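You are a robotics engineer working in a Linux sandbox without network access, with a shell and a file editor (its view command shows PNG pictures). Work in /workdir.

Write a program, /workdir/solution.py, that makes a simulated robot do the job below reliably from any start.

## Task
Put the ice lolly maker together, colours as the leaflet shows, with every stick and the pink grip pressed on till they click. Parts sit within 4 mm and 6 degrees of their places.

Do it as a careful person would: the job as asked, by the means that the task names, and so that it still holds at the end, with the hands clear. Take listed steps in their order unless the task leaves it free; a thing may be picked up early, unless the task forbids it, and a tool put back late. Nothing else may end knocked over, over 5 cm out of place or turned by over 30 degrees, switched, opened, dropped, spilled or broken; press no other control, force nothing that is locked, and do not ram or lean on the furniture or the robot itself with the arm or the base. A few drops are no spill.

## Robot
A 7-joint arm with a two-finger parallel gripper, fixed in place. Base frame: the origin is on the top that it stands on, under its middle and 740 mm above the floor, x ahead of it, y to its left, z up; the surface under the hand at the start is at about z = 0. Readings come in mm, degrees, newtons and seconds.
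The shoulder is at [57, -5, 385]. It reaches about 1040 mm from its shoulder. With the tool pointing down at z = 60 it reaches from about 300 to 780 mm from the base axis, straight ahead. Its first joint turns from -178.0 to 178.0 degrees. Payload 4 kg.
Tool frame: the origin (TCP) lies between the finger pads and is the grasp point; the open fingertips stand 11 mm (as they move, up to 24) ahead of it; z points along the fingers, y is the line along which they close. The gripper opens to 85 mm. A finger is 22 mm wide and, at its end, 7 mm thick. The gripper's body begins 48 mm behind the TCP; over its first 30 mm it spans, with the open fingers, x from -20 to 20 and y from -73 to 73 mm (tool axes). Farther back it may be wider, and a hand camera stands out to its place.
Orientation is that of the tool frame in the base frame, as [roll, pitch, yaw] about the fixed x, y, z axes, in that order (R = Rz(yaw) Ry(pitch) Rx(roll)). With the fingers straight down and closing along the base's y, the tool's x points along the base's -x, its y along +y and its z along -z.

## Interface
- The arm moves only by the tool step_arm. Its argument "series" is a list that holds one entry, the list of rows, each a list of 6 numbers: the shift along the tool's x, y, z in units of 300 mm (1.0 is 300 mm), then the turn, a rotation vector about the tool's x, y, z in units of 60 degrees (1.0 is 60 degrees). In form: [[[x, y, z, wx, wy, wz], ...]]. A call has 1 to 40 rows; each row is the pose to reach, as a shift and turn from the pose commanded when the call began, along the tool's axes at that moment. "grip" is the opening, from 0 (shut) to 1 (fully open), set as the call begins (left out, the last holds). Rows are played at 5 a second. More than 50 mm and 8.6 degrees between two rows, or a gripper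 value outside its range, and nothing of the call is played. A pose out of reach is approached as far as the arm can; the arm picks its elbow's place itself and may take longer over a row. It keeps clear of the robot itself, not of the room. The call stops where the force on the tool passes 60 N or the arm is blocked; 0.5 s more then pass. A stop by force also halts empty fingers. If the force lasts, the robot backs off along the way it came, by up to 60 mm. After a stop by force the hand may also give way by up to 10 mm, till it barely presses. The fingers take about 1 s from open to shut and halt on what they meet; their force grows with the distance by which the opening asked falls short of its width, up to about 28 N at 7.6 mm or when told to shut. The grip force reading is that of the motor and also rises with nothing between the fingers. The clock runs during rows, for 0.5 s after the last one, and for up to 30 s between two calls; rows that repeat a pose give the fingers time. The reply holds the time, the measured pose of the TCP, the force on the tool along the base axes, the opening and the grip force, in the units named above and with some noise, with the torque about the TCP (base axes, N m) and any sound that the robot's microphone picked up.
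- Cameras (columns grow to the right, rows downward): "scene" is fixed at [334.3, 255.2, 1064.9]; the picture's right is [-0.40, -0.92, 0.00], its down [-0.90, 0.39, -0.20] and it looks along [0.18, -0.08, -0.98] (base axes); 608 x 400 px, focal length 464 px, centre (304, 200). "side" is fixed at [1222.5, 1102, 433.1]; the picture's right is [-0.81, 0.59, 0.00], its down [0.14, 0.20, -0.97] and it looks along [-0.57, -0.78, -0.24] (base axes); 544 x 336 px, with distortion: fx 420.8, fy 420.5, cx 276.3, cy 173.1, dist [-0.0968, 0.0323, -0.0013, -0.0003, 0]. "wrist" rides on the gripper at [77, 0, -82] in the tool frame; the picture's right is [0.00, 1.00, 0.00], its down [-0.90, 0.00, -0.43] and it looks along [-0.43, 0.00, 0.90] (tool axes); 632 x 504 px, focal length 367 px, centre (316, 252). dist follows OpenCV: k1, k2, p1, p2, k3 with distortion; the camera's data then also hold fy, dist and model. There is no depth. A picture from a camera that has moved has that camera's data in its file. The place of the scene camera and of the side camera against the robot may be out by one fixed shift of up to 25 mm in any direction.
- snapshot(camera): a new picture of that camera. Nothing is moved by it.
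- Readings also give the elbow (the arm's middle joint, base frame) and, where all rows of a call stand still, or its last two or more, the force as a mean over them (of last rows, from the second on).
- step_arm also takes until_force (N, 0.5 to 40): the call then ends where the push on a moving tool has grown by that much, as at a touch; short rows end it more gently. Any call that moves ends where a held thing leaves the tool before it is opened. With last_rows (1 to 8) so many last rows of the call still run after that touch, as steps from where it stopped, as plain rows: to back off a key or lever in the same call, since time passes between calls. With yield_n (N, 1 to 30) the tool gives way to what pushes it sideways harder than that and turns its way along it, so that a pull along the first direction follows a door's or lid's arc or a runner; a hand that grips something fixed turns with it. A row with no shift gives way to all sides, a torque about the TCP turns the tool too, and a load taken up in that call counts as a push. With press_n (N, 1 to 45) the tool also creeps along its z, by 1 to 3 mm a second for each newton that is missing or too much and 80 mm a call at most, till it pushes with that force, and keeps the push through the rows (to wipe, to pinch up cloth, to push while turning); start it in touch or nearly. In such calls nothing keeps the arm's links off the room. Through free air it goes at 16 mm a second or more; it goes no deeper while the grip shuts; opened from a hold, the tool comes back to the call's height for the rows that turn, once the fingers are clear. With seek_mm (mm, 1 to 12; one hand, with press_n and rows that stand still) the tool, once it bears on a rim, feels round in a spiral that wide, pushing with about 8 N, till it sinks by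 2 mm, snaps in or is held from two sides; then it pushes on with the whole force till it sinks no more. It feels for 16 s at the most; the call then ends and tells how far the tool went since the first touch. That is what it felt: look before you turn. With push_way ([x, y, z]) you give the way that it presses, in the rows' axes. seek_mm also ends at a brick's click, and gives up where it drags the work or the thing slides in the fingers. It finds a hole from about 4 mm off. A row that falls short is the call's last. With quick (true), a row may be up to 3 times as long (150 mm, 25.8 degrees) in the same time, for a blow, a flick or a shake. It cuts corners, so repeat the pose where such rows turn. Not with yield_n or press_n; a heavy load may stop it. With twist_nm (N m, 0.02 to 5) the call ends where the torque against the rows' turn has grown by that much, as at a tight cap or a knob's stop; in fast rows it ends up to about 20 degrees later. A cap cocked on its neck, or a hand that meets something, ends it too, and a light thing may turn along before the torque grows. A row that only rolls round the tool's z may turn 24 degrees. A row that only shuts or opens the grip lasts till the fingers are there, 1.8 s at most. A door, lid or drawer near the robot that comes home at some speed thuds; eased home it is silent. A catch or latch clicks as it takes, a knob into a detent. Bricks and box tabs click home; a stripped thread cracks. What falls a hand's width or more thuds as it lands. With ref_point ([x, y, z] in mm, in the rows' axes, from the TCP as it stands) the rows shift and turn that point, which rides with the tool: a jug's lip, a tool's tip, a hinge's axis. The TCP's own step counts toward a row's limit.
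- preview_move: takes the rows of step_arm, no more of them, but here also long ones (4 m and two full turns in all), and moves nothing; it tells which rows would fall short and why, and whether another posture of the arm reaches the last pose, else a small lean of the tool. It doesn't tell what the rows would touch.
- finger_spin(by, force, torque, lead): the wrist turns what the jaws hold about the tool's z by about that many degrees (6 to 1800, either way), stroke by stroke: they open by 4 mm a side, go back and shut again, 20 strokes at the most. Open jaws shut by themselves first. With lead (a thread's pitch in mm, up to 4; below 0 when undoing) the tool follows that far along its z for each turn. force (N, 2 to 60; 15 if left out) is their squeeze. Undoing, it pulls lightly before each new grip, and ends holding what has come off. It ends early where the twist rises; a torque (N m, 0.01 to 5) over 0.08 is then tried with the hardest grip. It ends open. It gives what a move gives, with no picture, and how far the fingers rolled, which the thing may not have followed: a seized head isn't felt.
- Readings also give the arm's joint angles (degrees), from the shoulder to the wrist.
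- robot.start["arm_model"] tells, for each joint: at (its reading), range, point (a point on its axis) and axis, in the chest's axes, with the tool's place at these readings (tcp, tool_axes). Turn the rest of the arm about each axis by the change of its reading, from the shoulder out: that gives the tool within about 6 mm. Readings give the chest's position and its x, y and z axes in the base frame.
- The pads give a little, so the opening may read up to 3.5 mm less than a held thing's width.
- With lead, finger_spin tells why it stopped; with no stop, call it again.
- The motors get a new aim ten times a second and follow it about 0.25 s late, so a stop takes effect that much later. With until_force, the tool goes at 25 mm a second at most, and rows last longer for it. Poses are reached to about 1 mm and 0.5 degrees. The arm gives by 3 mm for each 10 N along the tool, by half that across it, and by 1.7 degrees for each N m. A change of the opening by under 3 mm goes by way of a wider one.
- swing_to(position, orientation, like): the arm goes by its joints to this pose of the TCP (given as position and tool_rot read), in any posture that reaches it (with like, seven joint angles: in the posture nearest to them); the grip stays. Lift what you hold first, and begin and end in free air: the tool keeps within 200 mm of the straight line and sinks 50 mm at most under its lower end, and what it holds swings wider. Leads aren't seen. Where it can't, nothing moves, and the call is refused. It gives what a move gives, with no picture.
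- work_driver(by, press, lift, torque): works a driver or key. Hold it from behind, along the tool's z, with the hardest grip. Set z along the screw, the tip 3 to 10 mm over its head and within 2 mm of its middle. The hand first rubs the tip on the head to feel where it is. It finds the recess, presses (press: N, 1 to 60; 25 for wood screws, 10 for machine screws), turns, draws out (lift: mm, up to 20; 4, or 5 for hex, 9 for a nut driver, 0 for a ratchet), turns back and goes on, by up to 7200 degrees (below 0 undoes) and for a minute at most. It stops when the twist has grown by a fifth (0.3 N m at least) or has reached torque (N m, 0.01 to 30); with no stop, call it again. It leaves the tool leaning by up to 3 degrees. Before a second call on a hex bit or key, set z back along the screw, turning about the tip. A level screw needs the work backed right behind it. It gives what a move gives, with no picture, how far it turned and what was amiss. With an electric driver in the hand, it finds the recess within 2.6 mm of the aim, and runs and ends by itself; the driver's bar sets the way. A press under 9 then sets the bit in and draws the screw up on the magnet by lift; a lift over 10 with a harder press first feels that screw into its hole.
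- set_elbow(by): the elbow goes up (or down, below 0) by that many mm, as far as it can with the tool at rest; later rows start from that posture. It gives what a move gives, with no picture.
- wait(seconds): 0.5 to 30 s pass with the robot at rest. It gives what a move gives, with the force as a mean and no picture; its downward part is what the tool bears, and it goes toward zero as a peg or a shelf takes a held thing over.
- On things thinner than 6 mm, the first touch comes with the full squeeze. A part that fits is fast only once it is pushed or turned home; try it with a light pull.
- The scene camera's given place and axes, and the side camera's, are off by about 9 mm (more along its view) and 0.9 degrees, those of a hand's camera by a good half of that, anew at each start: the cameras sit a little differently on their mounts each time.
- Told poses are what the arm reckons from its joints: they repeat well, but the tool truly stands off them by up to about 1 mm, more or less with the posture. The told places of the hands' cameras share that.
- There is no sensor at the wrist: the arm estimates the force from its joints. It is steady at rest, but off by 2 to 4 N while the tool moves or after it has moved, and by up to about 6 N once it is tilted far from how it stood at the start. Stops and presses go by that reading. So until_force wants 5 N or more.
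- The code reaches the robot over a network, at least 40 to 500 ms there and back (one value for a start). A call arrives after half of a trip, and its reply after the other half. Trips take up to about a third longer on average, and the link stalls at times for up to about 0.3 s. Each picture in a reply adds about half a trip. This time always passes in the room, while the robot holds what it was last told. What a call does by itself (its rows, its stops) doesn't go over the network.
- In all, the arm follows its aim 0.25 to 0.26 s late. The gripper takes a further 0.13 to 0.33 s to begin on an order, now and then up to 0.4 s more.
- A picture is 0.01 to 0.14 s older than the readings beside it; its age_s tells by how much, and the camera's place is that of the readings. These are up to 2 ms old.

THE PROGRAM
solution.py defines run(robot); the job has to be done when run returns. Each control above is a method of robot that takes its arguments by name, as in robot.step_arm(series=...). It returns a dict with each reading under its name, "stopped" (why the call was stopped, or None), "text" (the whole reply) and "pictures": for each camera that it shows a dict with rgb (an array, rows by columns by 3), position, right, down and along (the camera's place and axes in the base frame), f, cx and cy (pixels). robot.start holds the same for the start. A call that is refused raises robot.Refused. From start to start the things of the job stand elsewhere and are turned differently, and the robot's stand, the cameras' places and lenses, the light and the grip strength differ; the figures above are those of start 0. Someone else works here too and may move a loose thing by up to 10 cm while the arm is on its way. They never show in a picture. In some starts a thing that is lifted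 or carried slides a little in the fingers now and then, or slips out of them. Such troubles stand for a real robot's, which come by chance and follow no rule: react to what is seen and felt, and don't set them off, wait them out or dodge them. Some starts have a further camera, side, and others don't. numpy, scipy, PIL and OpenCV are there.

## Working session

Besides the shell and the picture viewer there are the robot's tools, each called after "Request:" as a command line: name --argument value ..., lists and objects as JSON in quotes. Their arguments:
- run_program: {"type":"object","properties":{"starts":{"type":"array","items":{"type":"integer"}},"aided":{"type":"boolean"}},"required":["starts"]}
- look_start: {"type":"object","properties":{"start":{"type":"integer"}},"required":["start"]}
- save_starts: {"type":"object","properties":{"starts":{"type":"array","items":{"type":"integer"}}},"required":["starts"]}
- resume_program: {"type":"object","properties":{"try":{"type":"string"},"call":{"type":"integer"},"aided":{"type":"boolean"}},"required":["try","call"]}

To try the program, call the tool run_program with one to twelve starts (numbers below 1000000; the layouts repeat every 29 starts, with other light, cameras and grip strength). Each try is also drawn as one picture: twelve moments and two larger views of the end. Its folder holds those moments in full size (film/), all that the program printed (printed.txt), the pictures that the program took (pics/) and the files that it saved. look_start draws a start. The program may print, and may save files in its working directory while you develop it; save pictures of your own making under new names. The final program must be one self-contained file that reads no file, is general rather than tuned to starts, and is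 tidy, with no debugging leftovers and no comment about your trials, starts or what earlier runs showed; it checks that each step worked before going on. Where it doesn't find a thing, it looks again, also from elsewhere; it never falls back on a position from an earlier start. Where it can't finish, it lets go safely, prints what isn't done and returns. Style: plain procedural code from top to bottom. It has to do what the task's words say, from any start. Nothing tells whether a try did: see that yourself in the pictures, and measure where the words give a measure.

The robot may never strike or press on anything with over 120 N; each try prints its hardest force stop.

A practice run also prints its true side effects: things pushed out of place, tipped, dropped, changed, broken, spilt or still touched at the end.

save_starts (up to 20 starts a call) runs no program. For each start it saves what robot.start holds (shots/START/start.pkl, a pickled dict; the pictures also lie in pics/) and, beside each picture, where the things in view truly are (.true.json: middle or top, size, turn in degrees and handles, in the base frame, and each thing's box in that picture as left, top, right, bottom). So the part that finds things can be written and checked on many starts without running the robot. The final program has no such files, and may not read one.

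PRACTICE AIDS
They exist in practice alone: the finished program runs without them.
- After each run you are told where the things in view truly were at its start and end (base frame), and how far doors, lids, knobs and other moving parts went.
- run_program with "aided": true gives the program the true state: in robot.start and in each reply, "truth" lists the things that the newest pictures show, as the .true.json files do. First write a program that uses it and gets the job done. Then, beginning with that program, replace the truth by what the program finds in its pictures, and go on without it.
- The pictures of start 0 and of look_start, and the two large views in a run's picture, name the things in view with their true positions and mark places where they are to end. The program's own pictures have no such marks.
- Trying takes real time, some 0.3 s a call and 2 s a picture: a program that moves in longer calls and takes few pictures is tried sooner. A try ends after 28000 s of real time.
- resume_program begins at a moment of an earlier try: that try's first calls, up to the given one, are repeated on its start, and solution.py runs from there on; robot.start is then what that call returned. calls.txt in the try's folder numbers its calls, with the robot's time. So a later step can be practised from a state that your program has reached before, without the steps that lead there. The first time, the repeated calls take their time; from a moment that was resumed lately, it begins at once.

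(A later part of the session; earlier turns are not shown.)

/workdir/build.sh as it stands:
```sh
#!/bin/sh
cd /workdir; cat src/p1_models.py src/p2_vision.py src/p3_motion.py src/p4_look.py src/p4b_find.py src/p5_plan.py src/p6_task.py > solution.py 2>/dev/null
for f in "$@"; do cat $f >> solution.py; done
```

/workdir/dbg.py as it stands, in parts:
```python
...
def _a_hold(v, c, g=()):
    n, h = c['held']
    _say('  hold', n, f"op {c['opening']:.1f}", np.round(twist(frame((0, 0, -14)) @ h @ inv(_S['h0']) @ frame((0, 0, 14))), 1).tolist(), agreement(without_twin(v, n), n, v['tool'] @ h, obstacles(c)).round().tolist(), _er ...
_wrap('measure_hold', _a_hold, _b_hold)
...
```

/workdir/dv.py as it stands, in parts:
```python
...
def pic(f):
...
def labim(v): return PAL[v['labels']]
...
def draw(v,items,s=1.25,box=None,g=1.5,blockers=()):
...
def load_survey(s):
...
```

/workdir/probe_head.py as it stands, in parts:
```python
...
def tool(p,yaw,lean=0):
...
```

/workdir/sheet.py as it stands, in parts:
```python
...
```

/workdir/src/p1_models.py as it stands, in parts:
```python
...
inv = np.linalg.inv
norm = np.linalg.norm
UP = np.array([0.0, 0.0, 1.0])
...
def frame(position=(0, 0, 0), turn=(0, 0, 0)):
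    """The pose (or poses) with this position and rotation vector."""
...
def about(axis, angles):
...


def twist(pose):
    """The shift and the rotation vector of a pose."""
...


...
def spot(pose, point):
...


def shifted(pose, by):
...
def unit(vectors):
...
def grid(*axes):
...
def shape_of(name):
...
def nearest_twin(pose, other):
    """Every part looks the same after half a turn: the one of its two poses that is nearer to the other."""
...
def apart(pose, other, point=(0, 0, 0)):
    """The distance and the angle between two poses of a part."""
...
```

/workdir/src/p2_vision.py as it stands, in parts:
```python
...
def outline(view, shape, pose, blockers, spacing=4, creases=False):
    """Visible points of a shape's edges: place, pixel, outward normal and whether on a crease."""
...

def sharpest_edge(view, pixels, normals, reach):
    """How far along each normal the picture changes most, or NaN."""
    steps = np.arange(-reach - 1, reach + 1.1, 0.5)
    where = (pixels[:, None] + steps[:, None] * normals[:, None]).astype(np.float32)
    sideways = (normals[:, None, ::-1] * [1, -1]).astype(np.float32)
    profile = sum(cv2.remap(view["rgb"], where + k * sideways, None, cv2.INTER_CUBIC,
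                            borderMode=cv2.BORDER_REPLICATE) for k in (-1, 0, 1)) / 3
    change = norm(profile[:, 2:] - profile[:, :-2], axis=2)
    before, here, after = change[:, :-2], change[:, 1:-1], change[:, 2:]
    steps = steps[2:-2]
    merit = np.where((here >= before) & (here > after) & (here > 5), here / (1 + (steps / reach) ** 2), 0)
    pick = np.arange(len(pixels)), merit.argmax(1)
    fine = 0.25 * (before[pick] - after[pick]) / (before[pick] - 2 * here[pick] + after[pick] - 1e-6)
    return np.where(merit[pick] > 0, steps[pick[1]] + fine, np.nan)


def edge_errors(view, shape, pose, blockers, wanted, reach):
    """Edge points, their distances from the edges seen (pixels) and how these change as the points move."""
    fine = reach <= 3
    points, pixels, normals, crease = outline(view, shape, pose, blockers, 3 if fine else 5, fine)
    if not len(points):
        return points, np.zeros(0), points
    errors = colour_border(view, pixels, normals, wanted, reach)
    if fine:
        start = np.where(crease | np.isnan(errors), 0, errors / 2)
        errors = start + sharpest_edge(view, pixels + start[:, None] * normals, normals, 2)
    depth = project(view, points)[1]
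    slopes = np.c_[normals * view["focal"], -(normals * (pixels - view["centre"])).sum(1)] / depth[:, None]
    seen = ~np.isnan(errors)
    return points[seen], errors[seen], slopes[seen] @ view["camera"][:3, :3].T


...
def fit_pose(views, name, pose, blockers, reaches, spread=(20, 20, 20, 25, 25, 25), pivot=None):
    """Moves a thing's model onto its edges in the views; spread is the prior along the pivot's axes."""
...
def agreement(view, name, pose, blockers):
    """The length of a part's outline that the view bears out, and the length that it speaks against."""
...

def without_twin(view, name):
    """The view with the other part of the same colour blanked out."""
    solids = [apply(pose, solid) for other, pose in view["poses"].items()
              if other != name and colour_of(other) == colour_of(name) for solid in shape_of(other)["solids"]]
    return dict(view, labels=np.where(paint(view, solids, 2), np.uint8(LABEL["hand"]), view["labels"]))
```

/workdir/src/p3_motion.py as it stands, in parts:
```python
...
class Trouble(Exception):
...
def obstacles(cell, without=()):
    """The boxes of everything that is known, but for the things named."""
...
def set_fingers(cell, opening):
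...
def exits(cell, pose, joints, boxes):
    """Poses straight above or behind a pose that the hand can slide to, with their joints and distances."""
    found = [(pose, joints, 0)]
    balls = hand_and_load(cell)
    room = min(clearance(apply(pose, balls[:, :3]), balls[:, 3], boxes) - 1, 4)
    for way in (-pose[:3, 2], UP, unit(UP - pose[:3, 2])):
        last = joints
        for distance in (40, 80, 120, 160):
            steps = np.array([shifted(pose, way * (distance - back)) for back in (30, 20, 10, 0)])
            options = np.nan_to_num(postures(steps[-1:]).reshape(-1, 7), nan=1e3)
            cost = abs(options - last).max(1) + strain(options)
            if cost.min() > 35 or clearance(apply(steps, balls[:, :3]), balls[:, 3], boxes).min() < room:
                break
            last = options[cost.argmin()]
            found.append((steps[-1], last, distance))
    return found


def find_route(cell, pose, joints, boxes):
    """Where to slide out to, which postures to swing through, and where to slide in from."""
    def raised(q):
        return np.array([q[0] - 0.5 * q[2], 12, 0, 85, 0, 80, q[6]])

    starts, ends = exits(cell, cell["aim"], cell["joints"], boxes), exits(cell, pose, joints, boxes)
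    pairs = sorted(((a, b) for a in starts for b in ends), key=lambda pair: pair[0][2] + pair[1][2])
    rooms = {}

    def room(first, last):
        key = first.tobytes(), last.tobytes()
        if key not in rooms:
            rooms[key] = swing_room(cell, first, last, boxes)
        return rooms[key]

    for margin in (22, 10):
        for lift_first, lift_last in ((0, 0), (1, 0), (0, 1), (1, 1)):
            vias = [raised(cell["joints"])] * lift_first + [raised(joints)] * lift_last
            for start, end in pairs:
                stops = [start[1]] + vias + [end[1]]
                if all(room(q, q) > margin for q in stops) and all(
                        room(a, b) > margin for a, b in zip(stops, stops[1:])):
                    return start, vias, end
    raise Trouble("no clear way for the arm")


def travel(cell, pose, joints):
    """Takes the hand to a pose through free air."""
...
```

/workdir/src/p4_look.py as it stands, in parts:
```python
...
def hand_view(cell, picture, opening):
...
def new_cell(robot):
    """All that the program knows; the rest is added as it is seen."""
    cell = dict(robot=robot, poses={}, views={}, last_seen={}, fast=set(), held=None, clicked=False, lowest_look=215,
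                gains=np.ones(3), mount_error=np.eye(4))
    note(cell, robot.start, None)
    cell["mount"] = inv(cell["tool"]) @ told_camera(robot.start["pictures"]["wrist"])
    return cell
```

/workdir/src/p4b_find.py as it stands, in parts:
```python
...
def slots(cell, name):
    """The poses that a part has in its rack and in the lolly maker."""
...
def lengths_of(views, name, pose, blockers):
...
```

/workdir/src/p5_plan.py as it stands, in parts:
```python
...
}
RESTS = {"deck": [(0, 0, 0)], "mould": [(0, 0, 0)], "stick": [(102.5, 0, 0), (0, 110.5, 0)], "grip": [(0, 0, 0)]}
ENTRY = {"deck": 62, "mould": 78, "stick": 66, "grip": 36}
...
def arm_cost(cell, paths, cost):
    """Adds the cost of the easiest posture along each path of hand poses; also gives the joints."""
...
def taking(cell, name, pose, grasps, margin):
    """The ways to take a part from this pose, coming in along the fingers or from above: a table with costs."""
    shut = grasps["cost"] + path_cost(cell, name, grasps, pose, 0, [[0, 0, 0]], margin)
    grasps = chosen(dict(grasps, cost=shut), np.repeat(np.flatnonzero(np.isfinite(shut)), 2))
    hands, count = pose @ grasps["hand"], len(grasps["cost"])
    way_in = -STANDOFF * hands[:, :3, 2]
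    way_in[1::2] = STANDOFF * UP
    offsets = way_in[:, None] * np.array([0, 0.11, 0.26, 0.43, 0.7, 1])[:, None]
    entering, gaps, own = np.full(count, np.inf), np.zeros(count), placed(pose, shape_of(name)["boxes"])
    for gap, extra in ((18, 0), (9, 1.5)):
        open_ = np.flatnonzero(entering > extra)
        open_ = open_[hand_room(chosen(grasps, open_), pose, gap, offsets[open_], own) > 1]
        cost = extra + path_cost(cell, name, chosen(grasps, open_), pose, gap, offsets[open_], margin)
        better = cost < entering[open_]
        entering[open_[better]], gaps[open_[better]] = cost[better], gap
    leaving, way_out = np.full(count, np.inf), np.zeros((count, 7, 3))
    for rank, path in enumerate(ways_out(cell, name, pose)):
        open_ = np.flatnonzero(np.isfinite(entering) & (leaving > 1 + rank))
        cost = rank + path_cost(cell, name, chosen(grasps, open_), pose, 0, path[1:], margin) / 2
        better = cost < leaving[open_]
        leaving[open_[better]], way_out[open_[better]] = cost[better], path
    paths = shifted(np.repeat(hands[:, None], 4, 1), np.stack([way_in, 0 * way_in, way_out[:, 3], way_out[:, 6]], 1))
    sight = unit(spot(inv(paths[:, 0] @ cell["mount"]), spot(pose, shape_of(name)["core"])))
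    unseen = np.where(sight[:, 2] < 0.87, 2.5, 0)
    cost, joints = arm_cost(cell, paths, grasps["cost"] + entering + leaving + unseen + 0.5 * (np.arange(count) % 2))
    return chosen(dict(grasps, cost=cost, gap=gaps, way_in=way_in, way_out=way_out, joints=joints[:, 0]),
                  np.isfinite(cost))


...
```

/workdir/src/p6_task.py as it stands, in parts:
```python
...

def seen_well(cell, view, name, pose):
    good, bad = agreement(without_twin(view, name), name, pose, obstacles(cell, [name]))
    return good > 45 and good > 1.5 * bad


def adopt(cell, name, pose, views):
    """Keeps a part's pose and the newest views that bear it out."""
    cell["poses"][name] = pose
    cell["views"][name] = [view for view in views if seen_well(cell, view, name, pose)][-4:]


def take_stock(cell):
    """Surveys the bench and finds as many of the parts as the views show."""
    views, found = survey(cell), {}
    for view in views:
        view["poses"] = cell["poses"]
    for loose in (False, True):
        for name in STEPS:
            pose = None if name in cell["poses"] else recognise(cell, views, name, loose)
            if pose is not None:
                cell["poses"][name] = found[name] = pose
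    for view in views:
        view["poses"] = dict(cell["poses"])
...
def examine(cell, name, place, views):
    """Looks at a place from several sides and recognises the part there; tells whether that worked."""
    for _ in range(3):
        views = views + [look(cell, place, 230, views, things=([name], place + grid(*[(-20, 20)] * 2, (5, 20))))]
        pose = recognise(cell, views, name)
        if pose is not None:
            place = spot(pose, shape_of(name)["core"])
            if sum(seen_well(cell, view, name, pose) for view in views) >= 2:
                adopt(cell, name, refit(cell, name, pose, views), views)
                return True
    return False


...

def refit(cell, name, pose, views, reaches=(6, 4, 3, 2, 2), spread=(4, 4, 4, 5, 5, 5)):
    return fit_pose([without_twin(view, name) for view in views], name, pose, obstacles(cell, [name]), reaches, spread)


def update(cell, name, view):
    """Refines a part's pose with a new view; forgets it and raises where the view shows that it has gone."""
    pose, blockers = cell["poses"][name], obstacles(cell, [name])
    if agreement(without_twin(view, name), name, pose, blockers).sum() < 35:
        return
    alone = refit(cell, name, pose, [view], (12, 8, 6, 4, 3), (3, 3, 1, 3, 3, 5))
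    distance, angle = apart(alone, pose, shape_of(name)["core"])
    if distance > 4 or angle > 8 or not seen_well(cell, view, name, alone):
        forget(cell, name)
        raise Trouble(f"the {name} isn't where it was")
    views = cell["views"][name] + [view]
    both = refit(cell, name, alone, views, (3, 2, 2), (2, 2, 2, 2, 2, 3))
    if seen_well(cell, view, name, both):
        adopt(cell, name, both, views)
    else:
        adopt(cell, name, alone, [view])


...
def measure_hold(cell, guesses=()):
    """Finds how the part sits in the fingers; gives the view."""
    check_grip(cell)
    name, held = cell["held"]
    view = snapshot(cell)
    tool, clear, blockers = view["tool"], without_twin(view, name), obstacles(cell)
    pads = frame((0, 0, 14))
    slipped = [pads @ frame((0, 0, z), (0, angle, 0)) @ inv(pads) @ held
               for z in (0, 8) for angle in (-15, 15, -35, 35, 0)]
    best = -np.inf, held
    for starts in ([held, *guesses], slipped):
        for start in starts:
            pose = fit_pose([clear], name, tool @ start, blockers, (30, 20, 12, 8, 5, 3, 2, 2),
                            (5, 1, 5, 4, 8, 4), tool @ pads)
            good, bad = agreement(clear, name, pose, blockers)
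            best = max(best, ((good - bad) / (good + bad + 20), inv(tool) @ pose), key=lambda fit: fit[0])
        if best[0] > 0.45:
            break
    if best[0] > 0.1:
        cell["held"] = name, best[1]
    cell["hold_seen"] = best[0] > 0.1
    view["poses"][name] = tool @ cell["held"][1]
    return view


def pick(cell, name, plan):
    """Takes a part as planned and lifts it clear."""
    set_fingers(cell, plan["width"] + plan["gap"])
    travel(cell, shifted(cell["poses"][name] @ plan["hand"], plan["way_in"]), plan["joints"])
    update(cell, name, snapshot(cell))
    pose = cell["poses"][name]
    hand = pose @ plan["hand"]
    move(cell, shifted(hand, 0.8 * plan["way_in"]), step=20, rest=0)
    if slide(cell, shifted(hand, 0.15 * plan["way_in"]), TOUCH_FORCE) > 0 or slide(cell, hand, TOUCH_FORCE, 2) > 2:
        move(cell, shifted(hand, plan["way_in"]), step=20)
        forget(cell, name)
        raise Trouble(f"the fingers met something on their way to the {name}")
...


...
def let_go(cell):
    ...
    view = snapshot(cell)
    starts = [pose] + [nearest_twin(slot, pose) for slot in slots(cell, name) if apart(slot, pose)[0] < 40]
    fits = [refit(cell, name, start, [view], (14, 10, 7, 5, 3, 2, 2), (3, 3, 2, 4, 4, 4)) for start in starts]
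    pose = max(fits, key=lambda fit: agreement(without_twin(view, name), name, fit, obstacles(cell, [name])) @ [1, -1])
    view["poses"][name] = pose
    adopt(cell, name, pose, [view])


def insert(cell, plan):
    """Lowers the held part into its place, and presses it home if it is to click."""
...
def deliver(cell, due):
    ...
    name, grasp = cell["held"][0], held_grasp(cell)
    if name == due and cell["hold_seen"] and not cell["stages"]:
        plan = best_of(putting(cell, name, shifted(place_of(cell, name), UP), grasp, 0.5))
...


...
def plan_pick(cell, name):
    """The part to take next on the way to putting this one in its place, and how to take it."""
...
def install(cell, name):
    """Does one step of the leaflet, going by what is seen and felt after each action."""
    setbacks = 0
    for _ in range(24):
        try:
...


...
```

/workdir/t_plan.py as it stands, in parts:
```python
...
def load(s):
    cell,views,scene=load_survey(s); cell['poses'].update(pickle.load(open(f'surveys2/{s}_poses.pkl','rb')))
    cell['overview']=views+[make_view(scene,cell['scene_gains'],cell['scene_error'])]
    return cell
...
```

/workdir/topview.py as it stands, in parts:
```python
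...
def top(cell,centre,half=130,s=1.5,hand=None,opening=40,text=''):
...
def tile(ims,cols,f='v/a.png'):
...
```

View /workdir/v/a.png

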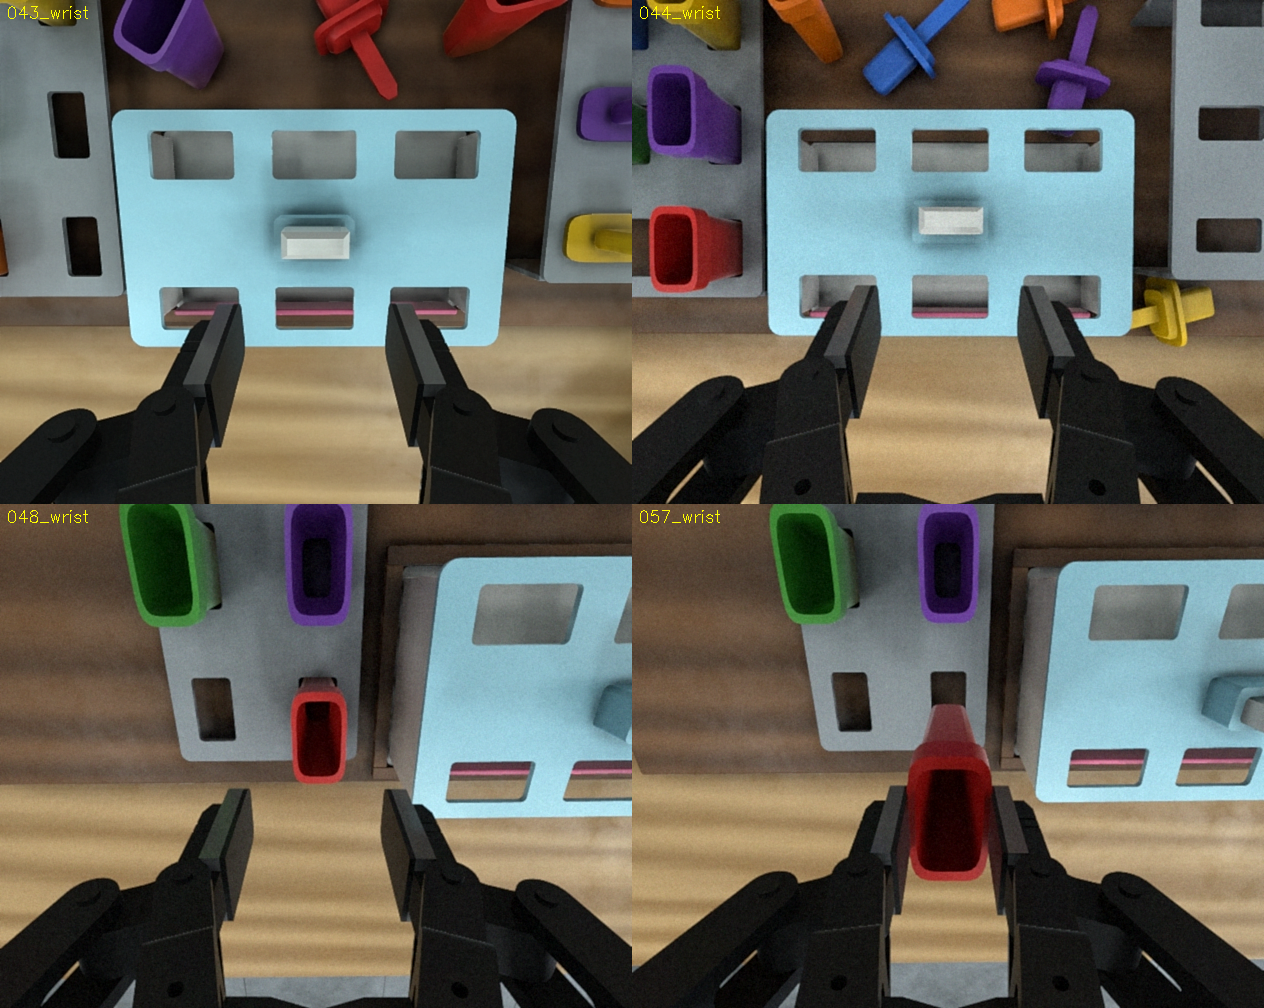

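```bash
cd /workdir && cat > rp.py <<'EOF'
"replay of the snapshots of a run"
from dv import *
def snaps(run):
    d=glob.glob(f'/workdir/runs/{run}*')[0]
    log=[e for e in pickle.load(open(d+'/log.pkl','rb')) if e['tag']=='snap']
    files=sorted((f for f in glob.glob(d+'/pics/*_wrist.png') if not f.endswith('000_wrist.png')),key=lambda f:int(f.split('/')[-1].split('_')[0]))
    assert len(log)==len(files),(len(log),len(files))
    return {e['pics']:dict(e,file=f) for e,f in zip(log,files)}
def view_of(e):
    c=e['cell']; c['robot']=None; c.setdefault('views',{})
    return hand_view(c,pic(e['file']),c['opening'])
EOF
cat > /tmp/a.py <<'EOF'
import sys; sys.path.insert(0,'/workdir')
from rp import *
ims=[]
for run,p in (('011_start0',12),('011_start1',12),('011_start1',13),('011_start1',14),('011_start1',15)):
    S_=snaps(run); e=S_[p]; v=view_of(e); n,h=e['cell']['held']
    if p+1 in S_ and S_[p+1]['cell']['held']: h=S_[p+1]['cell']['held'][1]
    print(run,p,twist(h@about('x',180)),e['cell']['joints'],e['truth'].get('red lolly mould'))
    box=(226,150,406,410)
    a=draw(v,[(shape_of(n),v['tool']@h)],1.5,box); b=cv2.resize(labim(v)[150:410,226:406],None,fx=1.5,fy=1.5,interpolation=0)
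    ims.append(np.vstack([a,b]))
cv2.imwrite('v/a.png',np.hstack(ims))
EOF
python /tmp/a.py
```

```text
011_start0 12 [ 0.   -0.   95.09  0.    0.    0.  ] [  -0.1   32.3    2.1  104.    -2.    43.9 -118.1] {'name': 'red lolly mould', 'centre': [502.0, -10.0, 148.0], 'size': [50.0, 28.0, 80.0], 'yaw': -121.0, 'tilt': 1, 'foot_top_z': [108.0, 188.0]}
011_start1 12 [-1.89 -1.06 94.99  0.53 -0.82  0.2 ] [-68.9  54.2   1.2  57.9  -0.5  68.3 -65.5] {'name': 'red lolly mould', 'centre': [281.0, -590.0, 148.0], 'size': [50.0, 28.0, 80.0], 'yaw': -136.0, 'tilt': 0, 'foot_top_z': [108.0, 188.0]}
011_start1 13 [-11.15  -1.27  96.42   0.71  -7.63   0.13] [-78.8  29.8   1.  109.6  -1.   39.5  35.5] {'name': 'red lolly mould', 'centre': [139.0, -413.0, 147.0], 'size': [50.0, 28.0, 80.0], 'yaw': -45.0, 'tilt': 1, 'foot_top_z': [107.0, 187.0]}
011_start1 14 [-10.06  -0.92  96.37   0.45  -6.79   0.06] [-82.2  26.9   0.1 115.6  -7.5  31.   43.8] {'name': 'red lolly mould', 'centre': [141.0, -416.0, 149.0], 'size': [50.0, 28.0, 80.0], 'yaw': -45.0, 'tilt': 7, 'foot_top_z': [106.0, 192.0]}
011_start1 15 [-10.79  -1.26  96.5    0.7   -7.28   0.03] [-82.   27.4   0.4 114.8  -7.8  32.4  44. ] {'name': 'red lolly mould', 'centre': [142.0, -415.0, 148.0], 'size': [50.0, 28.0, 80.0], 'yaw': -45.0, 'tilt': 6, 'foot_top_z': [106.0, 191.0]}
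```

View /workdir/v/a.png

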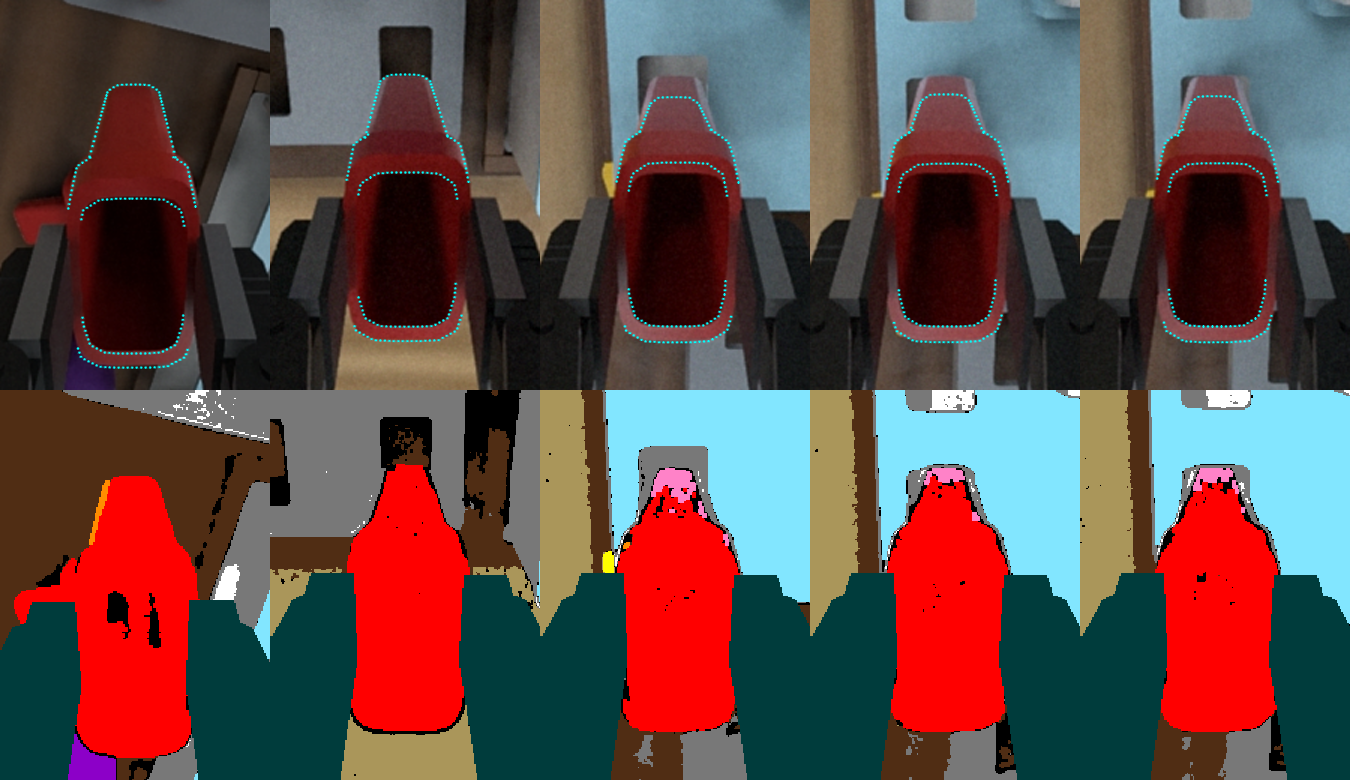

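```bash
cd /workdir && python - <<'EOF'
s=open('src/p2_vision.py').read()
a=s.index('def sharpest_edge('); b=s.index('def edge_errors(')
s=s[:a]+'''def contrast(view, pixels, normals, reach):
    """Steps of half a pixel along each normal, and how much the picture changes there."""
    steps = np.arange(-reach - 1, reach + 1.1, 0.5)
    where = (pixels[:, None] + steps[:, None] * normals[:, None]).astype(np.float32)
    sideways = (normals[:, None, ::-1] * [1, -1]).astype(np.float32)
    profile = sum(cv2.remap(view["rgb"], where + k * sideways, None, cv2.INTER_CUBIC,
                            borderMode=cv2.BORDER_REPLICATE) for k in (-1, 0, 1)) / 3
    return steps[1:-1], norm(profile[:, 2:] - profile[:, :-2], axis=2)


def sharpest_edge(view, pixels, normals, reach):
    """How far along each normal the picture changes most, or NaN."""
    steps, change = contrast(view, pixels, normals, reach)
    steps, before, here, after = steps[1:-1], change[:, :-2], change[:, 1:-1], change[:, 2:]
    merit = np.where((here >= before) & (here > after) & (here > 5), here / (1 + (steps / reach) ** 2), 0)
    pick = np.arange(len(pixels)), merit.argmax(1)
    fine = 0.25 * (before[pick] - after[pick]) / (before[pick] - 2 * here[pick] + after[pick] - 1e-6)
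    return np.where(merit[pick] > 0, steps[pick[1]] + fine, np.nan)


'''+s[b:]
s=s.replace('''def without_twin(''','''def sharpness(view, name, pose, blockers):
    """The share of a part's edges, the inner ones too, that lie on edges of the picture."""
    points, pixels, normals, _ = outline(view, shape_of(name), pose, blockers, 3, True)
    if not len(points):
        return 0
    steps, change = contrast(view, pixels, normals, 5)
    on, off = change[:, abs(steps) <= 1].max(1), np.median(change, 1)
    return np.clip((on - off - 2) / (0.5 * change.max(1) + 2), 0, 1).sum() / (len(points) + 10)


def without_twin(''')
open('src/p2_vision.py','w').write(s)
EOF
./build.sh; cat > /tmp/a.py <<'EOF'
import sys; sys.path.insert(0,'/workdir')
from rp import *
import time
for run,p in (('011_start0',8),('011_start0',12),('011_start1',12),('011_start1',13),('011_start1',14),('011_start1',15)):
    S_=snaps(run); e=S_[p]; v=view_of(e); n,h=e['cell']['held']
    if p>13: h=S_[13]['cell']['held'][1]
    c=e['cell']; v=without_twin(v,n); tool=v['tool']; pads=frame((0,0,14)); B=obstacles(c)
    print(run,p,n)
    for reaches,d in [((3,3,2,2),(0,0,0)),((8,5,3,2,2),(0,0,0)),((30,20,12,8,5,3,2,2),(0,0,0))]+[((3,3,2,2),d) for d in ((2,0,0),(0,3,0),(0,-3,0),(0,0,4),(0,0,-4))]:
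        t=time.time()
        st=pads@frame((d[0],0,d[1]),(0,d[2],0))@inv(pads)@h
        P=fit_pose([v],n,tool@st,B,reaches,(5,1,5,4,8,4),tool@pads)
        print('  ',reaches[0],d,twist(inv(pads)@inv(tool)@P@inv(h)@pads).round(1),f'{sharpness(v,n,P,B):.2f}',agreement(v,n,P,B).round(),f'{time.time()-t:.2f}')
EOF
python /tmp/a.py
```

```text
011_start0 8 pale deck
   3 (0, 0, 0) [ 0.   0.   0.7 -0.2  0.2 -0.1] 0.97 [505.   0.] 0.07
   8 (0, 0, 0) [ 0.   0.   0.7 -0.2  0.2 -0.1] 0.97 [505.   0.] 0.07
   30 (0, 0, 0) [ 0.   0.   0.7 -0.2  0.2 -0.1] 0.97 [505.   0.] 0.08
   3 (2, 0, 0) [ 0.   0.   0.7 -0.2  0.2 -0.1] 0.97 [505.   0.] 0.07
   3 (0, 3, 0) [ 0.1  0.   0.7 -0.2  0.1 -0.1] 0.97 [505.   0.] 0.07
   3 (0, -3, 0) [ 0.1 -0.  -0.2  0.2  0.2 -0. ] 0.78 [421.  69.] 0.07
   3 (0, 0, 4) [ 0.   0.   0.7 -0.2  0.2 -0.1] 0.97 [505.   0.] 0.07
   3 (0, 0, -4) [ 0.   0.   0.7 -0.2  0.2 -0.1] 0.97 [505.   0.] 0.07
011_start0 12 red mould
   3 (0, 0, 0) [ 0.7  0.3  0.3  0.6 -0.8  0.3] 0.86 [101.   0.] 0.01
   8 (0, 0, 0) [ 0.6  0.3  0.3  0.6 -0.8  0.4] 0.86 [103.   0.] 0.01
   30 (0, 0, 0) [ 0.6  0.3  0.4  0.6 -0.8  0.4] 0.86 [103.   0.] 0.01
   3 (2, 0, 0) [ 1.   0.3  0.   0.6 -1.   0.1] 0.85 [101.   0.] 0.01
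   3 (0, 3, 0) [ 1.   0.3  0.   0.6 -1.   0.1] 0.84 [100.   0.] 0.01
   3 (0, -3, 0) [-0.5 -0.1 -3.7  0.7  1.   2.7] 0.54 [68. 27.] 0.01
   3 (0, 0, 4) [ 1.2  0.3 -0.1  0.8 -1.   0.1] 0.84 [96.  0.] 0.01
   3 (0, 0, -4) [ 0.5  0.3  1.1  0.1 -2.4  0.3] 0.72 [88. 14.] 0.01
011_start1 12 red mould
   3 (0, 0, 0) [-0.7 -0.2 -0.1  0.7 -0.8  0.5] 0.85 [92. 22.] 0.01
   8 (0, 0, 0) [-1.3 -0.3  0.8  0.1 -1.7  0.3] 0.77 [97. 14.] 0.01
   30 (0, 0, 0) [-0.7 -0.3 -0.1  0.5 -0.8  0.2] 0.86 [89. 24.] 0.02
   3 (2, 0, 0) [-0.4  0.2  4.6  0.7 -2.1 -1.6] 0.48 [52. 62.] 0.01
   3 (0, 3, 0) [-1.2  0.4  5.7  0.8 -1.6 -1.9] 0.48 [52. 63.] 0.01
   3 (0, -3, 0) [-0.7 -0.3 -0.1  0.6 -0.8  0.4] 0.85 [90. 24.] 0.01
   3 (0, 0, 4) [-0.8  0.1  1.2 -0.6  3.5 -1.5] 0.41 [29. 96.] 0.01
   3 (0, 0, -4) [-0.8 -0.3  1.  -0.2 -3.5  0.6] 0.70 [96. 10.] 0.01
011_start1 13 red mould
   3 (0, 0, 0) [ 0.1  0.  -0.2 -0.   0.1 -0. ] 0.90 [54. 58.] 0.01
   8 (0, 0, 0) [ 0.3  0.   1.9 -0.1 -5.8 -0.1] 0.68 [70. 15.] 0.01
   30 (0, 0, 0) [ 0.3  0.   2.2  0.2 -6.8 -0.1] 0.67 [76. 11.] 0.02
   3 (2, 0, 0) [ 0.1  0.  -0.1 -0.   0.1 -0. ] 0.90 [54. 58.] 0.01
   3 (0, 3, 0) [-0.9  0.6  3.7  0.2  0.9 -1.9] 0.44 [22. 89.] 0.01
   3 (0, -3, 0) [ 0.3 -0.1 -0.9 -0.1 -0.2  0.2] 0.91 [49. 58.] 0.01
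   3 (0, 0, 4) [ 0.1  0.  -0.2 -0.   0.2 -0. ] 0.89 [54. 58.] 0.01
   3 (0, 0, -4) [-0.4 -0.   1.  -1.  -1.5 -0. ] 0.82 [56. 29.] 0.01
011_start1 14 red mould
   3 (0, 0, 0) [ 0.1  0.  -0.1 -0.1  0.1 -0.1] 0.90 [55. 59.] 0.01
   8 (0, 0, 0) [ 0.2  0.   1.8 -0.2 -5.5 -0.2] 0.67 [87. 16.] 0.01
   30 (0, 0, 0) [ 0.2  0.   1.8 -0.1 -5.5 -0.1] 0.68 [86. 17.] 0.02
   3 (2, 0, 0) [ 0.3  0.  -0.6 -0.   0.6 -0. ] 0.86 [55. 59.] 0.01
   3 (0, 3, 0) [-0.1  0.1  0.5 -0.1  1.1 -0.6] 0.79 [52. 48.] 0.01
   3 (0, -3, 0) [ 0.3 -0.  -0.6 -0.1 -0.2  0.1] 0.89 [56. 49.] 0.01
   3 (0, 0, 4) [ 0.4  0.  -0.7 -0.1  0.7 -0. ] 0.85 [55. 57.] 0.01
   3 (0, 0, -4) [-0.4 -0.   1.1 -1.  -1.7 -0.1] 0.82 [71. 28.] 0.01
011_start1 15 red mould
   3 (0, 0, 0) [ 0.   0.  -0.1 -0.1  0.1 -0.1] 0.88 [52. 62.] 0.01
   8 (0, 0, 0) [ 0.2  0.   2.1  0.1 -6.1 -0.2] 0.68 [89. 15.] 0.01
   30 (0, 0, 0) [ 0.2  0.   2.2  0.1 -6.3 -0.2] 0.68 [86. 14.] 0.02
   3 (2, 0, 0) [ 0.1  0.  -0.1 -0.1  0.1 -0.1] 0.88 [52. 62.] 0.01
   3 (0, 3, 0) [-0.1  0.5  4.   0.  -0.7 -1.8] 0.41 [15. 99.] 0.01
   3 (0, -3, 0) [ 0.1 -0.2 -2.4 -0.2  0.4  0.6] 0.43 [29. 79.] 0.01
   3 (0, 0, 4) [ 0.9 -0.  -1.5  0.5  1.4 -0.3] 0.78 [44. 55.] 0.01
   3 (0, 0, -4) [-0.1 -0.   0.2 -0.3 -0.1 -0.1] 0.87 [52. 52.] 0.01
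```

```bash
cd /workdir && python - <<'EOF'
s=open('src/p6_task.py').read()
a=s.index('def seen_well('); b=s.index('def adopt(')
s=s[:a]+'''def seen_well(cell, view, name, pose):
    view, blockers = without_twin(view, name), obstacles(cell, [name])
    good, bad = agreement(view, name, pose, blockers)
    return good > max(45, 1.5 * bad) or good > 30 and good + bad > 60 and sharpness(view, name, pose, blockers) > 0.7


def refit(cell, name, starts, views, spread, reach=8, pivot=None):
    """Fits a part from each start, by its colour and by sharp edges alone; gives the best fit and its merit."""
    views, blockers = [without_twin(view, name) for view in views], obstacles(cell, [name])
    ladders = [(3, 3, 2, 2)] + [(reach, 0.7 * reach, 0.5 * reach, 4, 3, 2, 2)] * (reach > 3)
    best = starts[0], -np.inf
    for start in starts:
        for reaches in ladders:
            pose = fit_pose(views, name, start, blockers, reaches, spread, pivot)
            good, bad = lengths_of(views, name, pose, blockers).sum(0)
            merit = np.mean([sharpness(view, name, pose, blockers) for view in views]) + 0.15 * good / (good + bad + 20)
            if merit > best[1] + 0.02:
                best = pose, merit
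    return best


'''+s[b:]
a=s.index('def refit(cell, name, pose, views, reaches'); b=s.index('def update(')
s=s[:a]+s[b:]
s=s.replace('adopt(cell, name, refit(cell, name, pose, views), views)','''views = [view for view in views if seen_well(cell, view, name, pose)]
                adopt(cell, name, refit(cell, name, [pose], views, (4, 4, 4, 5, 5, 5))[0], views)''')
s=s.replace('alone = refit(cell, name, pose, [view], (12, 8, 6, 4, 3), (3, 3, 1, 3, 3, 5))','alone, _ = refit(cell, name, [pose], [view], (3, 3, 1, 3, 3, 5), 12)')
s=s.replace('both = refit(cell, name, alone, views, (3, 2, 2), (2, 2, 2, 2, 2, 3))','both, _ = refit(cell, name, [pose, alone], views, (2, 2, 2, 2, 2, 3), 3)')
a=s.index('    tool, clear, blockers = view["tool"]'); b=s.index('def pick(')
s=s[:a]+'''    pads, spread = view["tool"] @ frame((0, 0, 14)), (5, 1, 5, 4, 8, 4)
    pose, merit = refit(cell, name, [view["tool"] @ start for start in (held, *guesses)], [view], spread, 24, pads)
    for slips, reach in ((grid((-5, 0, 5), (-4, 0, 6, 12), (-32, -16, -7, 0, 7, 16, 32)), 16),
                         (grid((-1.5, 0, 1.5), (-2, 0, 2), (-4, 0, 4)), 3)):
        if merit < 0.88:
            starts = pads @ frame(np.insert(slips[:, :2], 1, 0, axis=1)) @ about("y", slips[:, 2]) @ inv(pads) @ pose
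            other, gain = refit(cell, name, starts, [view], spread, reach, pads)
            pose, merit = (other, gain) if gain > merit + 0.05 else (pose, merit)
    cell["hold_merit"] = merit
    if merit > 0.55:
        cell["held"] = name, inv(view["tool"]) @ pose
    view["poses"][name] = view["tool"] @ cell["held"][1]
    return view


'''+s[b:]
s=s.replace('cell["hold_seen"] and','cell["hold_merit"] > 0.55 and')
s=s.replace('''    fits = [refit(cell, name, start, [view], (14, 10, 7, 5, 3, 2, 2), (3, 3, 2, 4, 4, 4)) for start in starts]
    pose = max(fits, key=lambda fit: agreement(without_twin(view, name), name, fit, obstacles(cell, [name])) @ [1, -1])
''','''    pose, _ = refit(cell, name, starts, [view], (3, 3, 2, 4, 4, 4), 14)
''')
s=s.replace('''    starts = [pose] + [nearest_twin(slot, pose) for slot in slots(cell, name) if apart(slot, pose)[0] < 40]
''','''    starts = [nearest_twin(slot, pose) for slot in slots(cell, name) if apart(slot, pose)[0] < 40] + [pose]
''')
s=s.replace('''    set_fingers(cell, plan["width"] + plan["gap"])
    travel(cell, shifted''','''    cell["tried"].append(cell["poses"][name] @ plan["hand"])
    set_fingers(cell, plan["width"] + plan["gap"])
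    travel(cell, shifted''')
s=s.replace('''    setbacks = 0
    for _ in range(24):''','''    setbacks, cell["tried"] = 0, []
    for _ in range(24):''')
open('src/p6_task.py','w').write(s)

s=open('src/p5_plan.py').read()
s=s.replace('''    unseen = np.where(sight[:, 2] < 0.87, 2.5, 0)
    cost, joints = arm_cost(cell, paths, grasps["cost"] + entering + leaving + unseen + 0.5 * (np.arange(count) % 2))
''','''    cost = grasps["cost"] + entering + leaving + np.where(sight[:, 2] < 0.87, 2.5, 0) + 0.5 * (np.arange(count) % 2)
    for tried in cell["tried"]:
        cost += 3 * (norm(hands[:, :3, 3] - tried[:3, 3], axis=1) < 25) * (abs(hands - tried)[:, :3, :3].max((1, 2)) < 0.3)
    cost, joints = arm_cost(cell, paths, cost)
''')
open('src/p5_plan.py','w').write(s)
s=open('src/p4_look.py').read()
s=s.replace('last_seen={}, fast=set(), held=None, clicked=False, lowest_look=215,\n                gains','last_seen={}, tried=[], fast=set(), held=None, clicked=False,\n                lowest_look=215, gains')
open('src/p4_look.py','w').write(s)

s=open('src/p3_motion.py').read()
s=s.replace('''    """Poses straight above or behind a pose that the hand can slide to, with their joints and distances."""''','''    """Poses behind or above a pose that the hand can slide to, with their joints and how far off they count as."""''')
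s=s.replace('''    for way in (-pose[:3, 2], UP, unit(UP - pose[:3, 2])):
''','''    slanting = unit(spot(about("z", np.arange(0, 360, 60)), (1, 0, 1)))
    for way, extra in [(-pose[:3, 2], 0), (UP, 1), (unit(UP - pose[:3, 2]), 2)] + [(way, 30) for way in slanting]:
''')
s=s.replace('found.append((steps[-1], last, distance))','found.append((steps[-1], last, distance + extra))')
s=s.replace('''    pairs = sorted(((a, b) for a in starts for b in ends), key=lambda pair: pair[0][2] + pair[1][2])
    rooms = {}
''','''    rooms = {}
''')
s=s.replace('''    for margin in (22, 10):
        for lift_first''','''    for margin in (22, 10, 4):
        outs, ins = ([way for way in sorted(ways, key=lambda way: way[2]) if room(way[1], way[1]) > margin]
                     for ways in (starts, ends))
        pairs = sorted(((a, b) for a in outs[:5] + outs[5::3] for b in ins[:5] + ins[5::3]),
                       key=lambda pair: pair[0][2] + pair[1][2])
        for lift_first''')
s=s.replace('''                if all(room(q, q) > margin for q in stops) and all(
                        room(a, b) > margin for a, b in zip(stops, stops[1:])):''','''                if all(room(a, b) > margin for a, b in zip(stops, stops[1:])):''')
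open('src/p3_motion.py','w').write(s)
s=open('dbg.py').read()
s=s.replace('''f"op {c['opening']:.1f}",''','''f"op {c['opening']:.1f} merit {c['hold_merit']:.2f}",''')
open('dbg.py','w').write(s)
s=open('t_plan.py').read()
s=s.replace("    cell['overview']=","    cell['tried']=[]; cell['overview']=")
open('t_plan.py','w').write(s)
EOF
./build.sh; cat > /tmp/a.py <<'EOF'
import sys; sys.path.insert(0,'/workdir')
from rp import *
from topview import top,tile
import time
d='runs/011_start0'
log=pickle.load(open(d+'/log.pkl','rb')); e=[x for x in log if x['tag'].startswith('pick red')][1]
c=e['cell']; c0,views,scene=load_survey(0); c['overview']=views; c['tried']=[]
n='red mould'
t=time.time(); _,pl=plan_pick(c,n); print(time.time()-t,pl['cost'],pl['width'],pl['joints'],pl['way_in'])
c['opening']=pl['width']+pl['gap']
H=shifted(c['poses'][n]@pl['hand'],pl['way_in'])
t=time.time(); r=find_route(c,H,pl['joints'],obstacles(c)); print(time.time()-t,r[0][2],len(r[1]),r[2][2])
tile([top(c,c['poses'][n][:3,3],200,1.3,c['poses'][n]@pl['hand'],c['opening'])],1)
EOF
python /tmp/a.py
```

```text
1.043271780014038 10.247873284854505 27.7 [ -9.58  60.77  23.06  70.57 145.67 -79.84   5.07] [ 17.81 -27.12  62.03]
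0.9689228534698486 0 1 150
```

View /workdir/v/a.png

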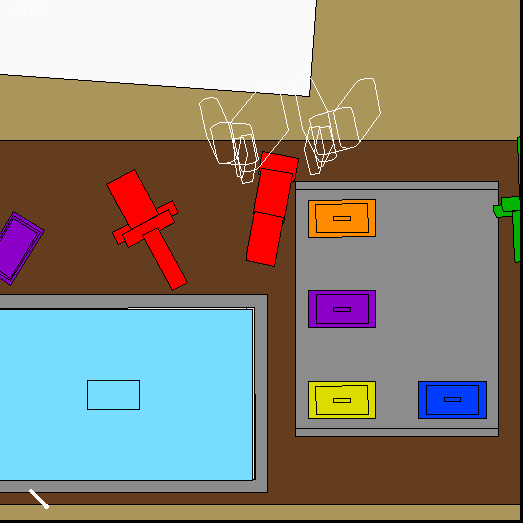

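```bash
cd /workdir && python - <<'EOF'
s=open('src/p5_plan.py').read()
s=s.replace('''RESTS = {"deck": [(0, 0, 0)], "mould": [(0, 0, 0)], "stick": [(102.5, 0, 0), (0, 110.5, 0)], "grip": [(0, 0, 0)]}''','''RESTS = {"deck": [(0, 0, 0)], "mould": [(0, 0, 0), (86.6, 0, 0), (0, 84.1, 0)],
         "stick": [(102.5, 0, 0), (0, 110.5, 0)], "grip": [(0, 0, 0), (90, 0, 0)]}''')
open('src/p5_plan.py','w').write(s)
EOF
./build.sh dbg.py
```

```text
(no output)
```

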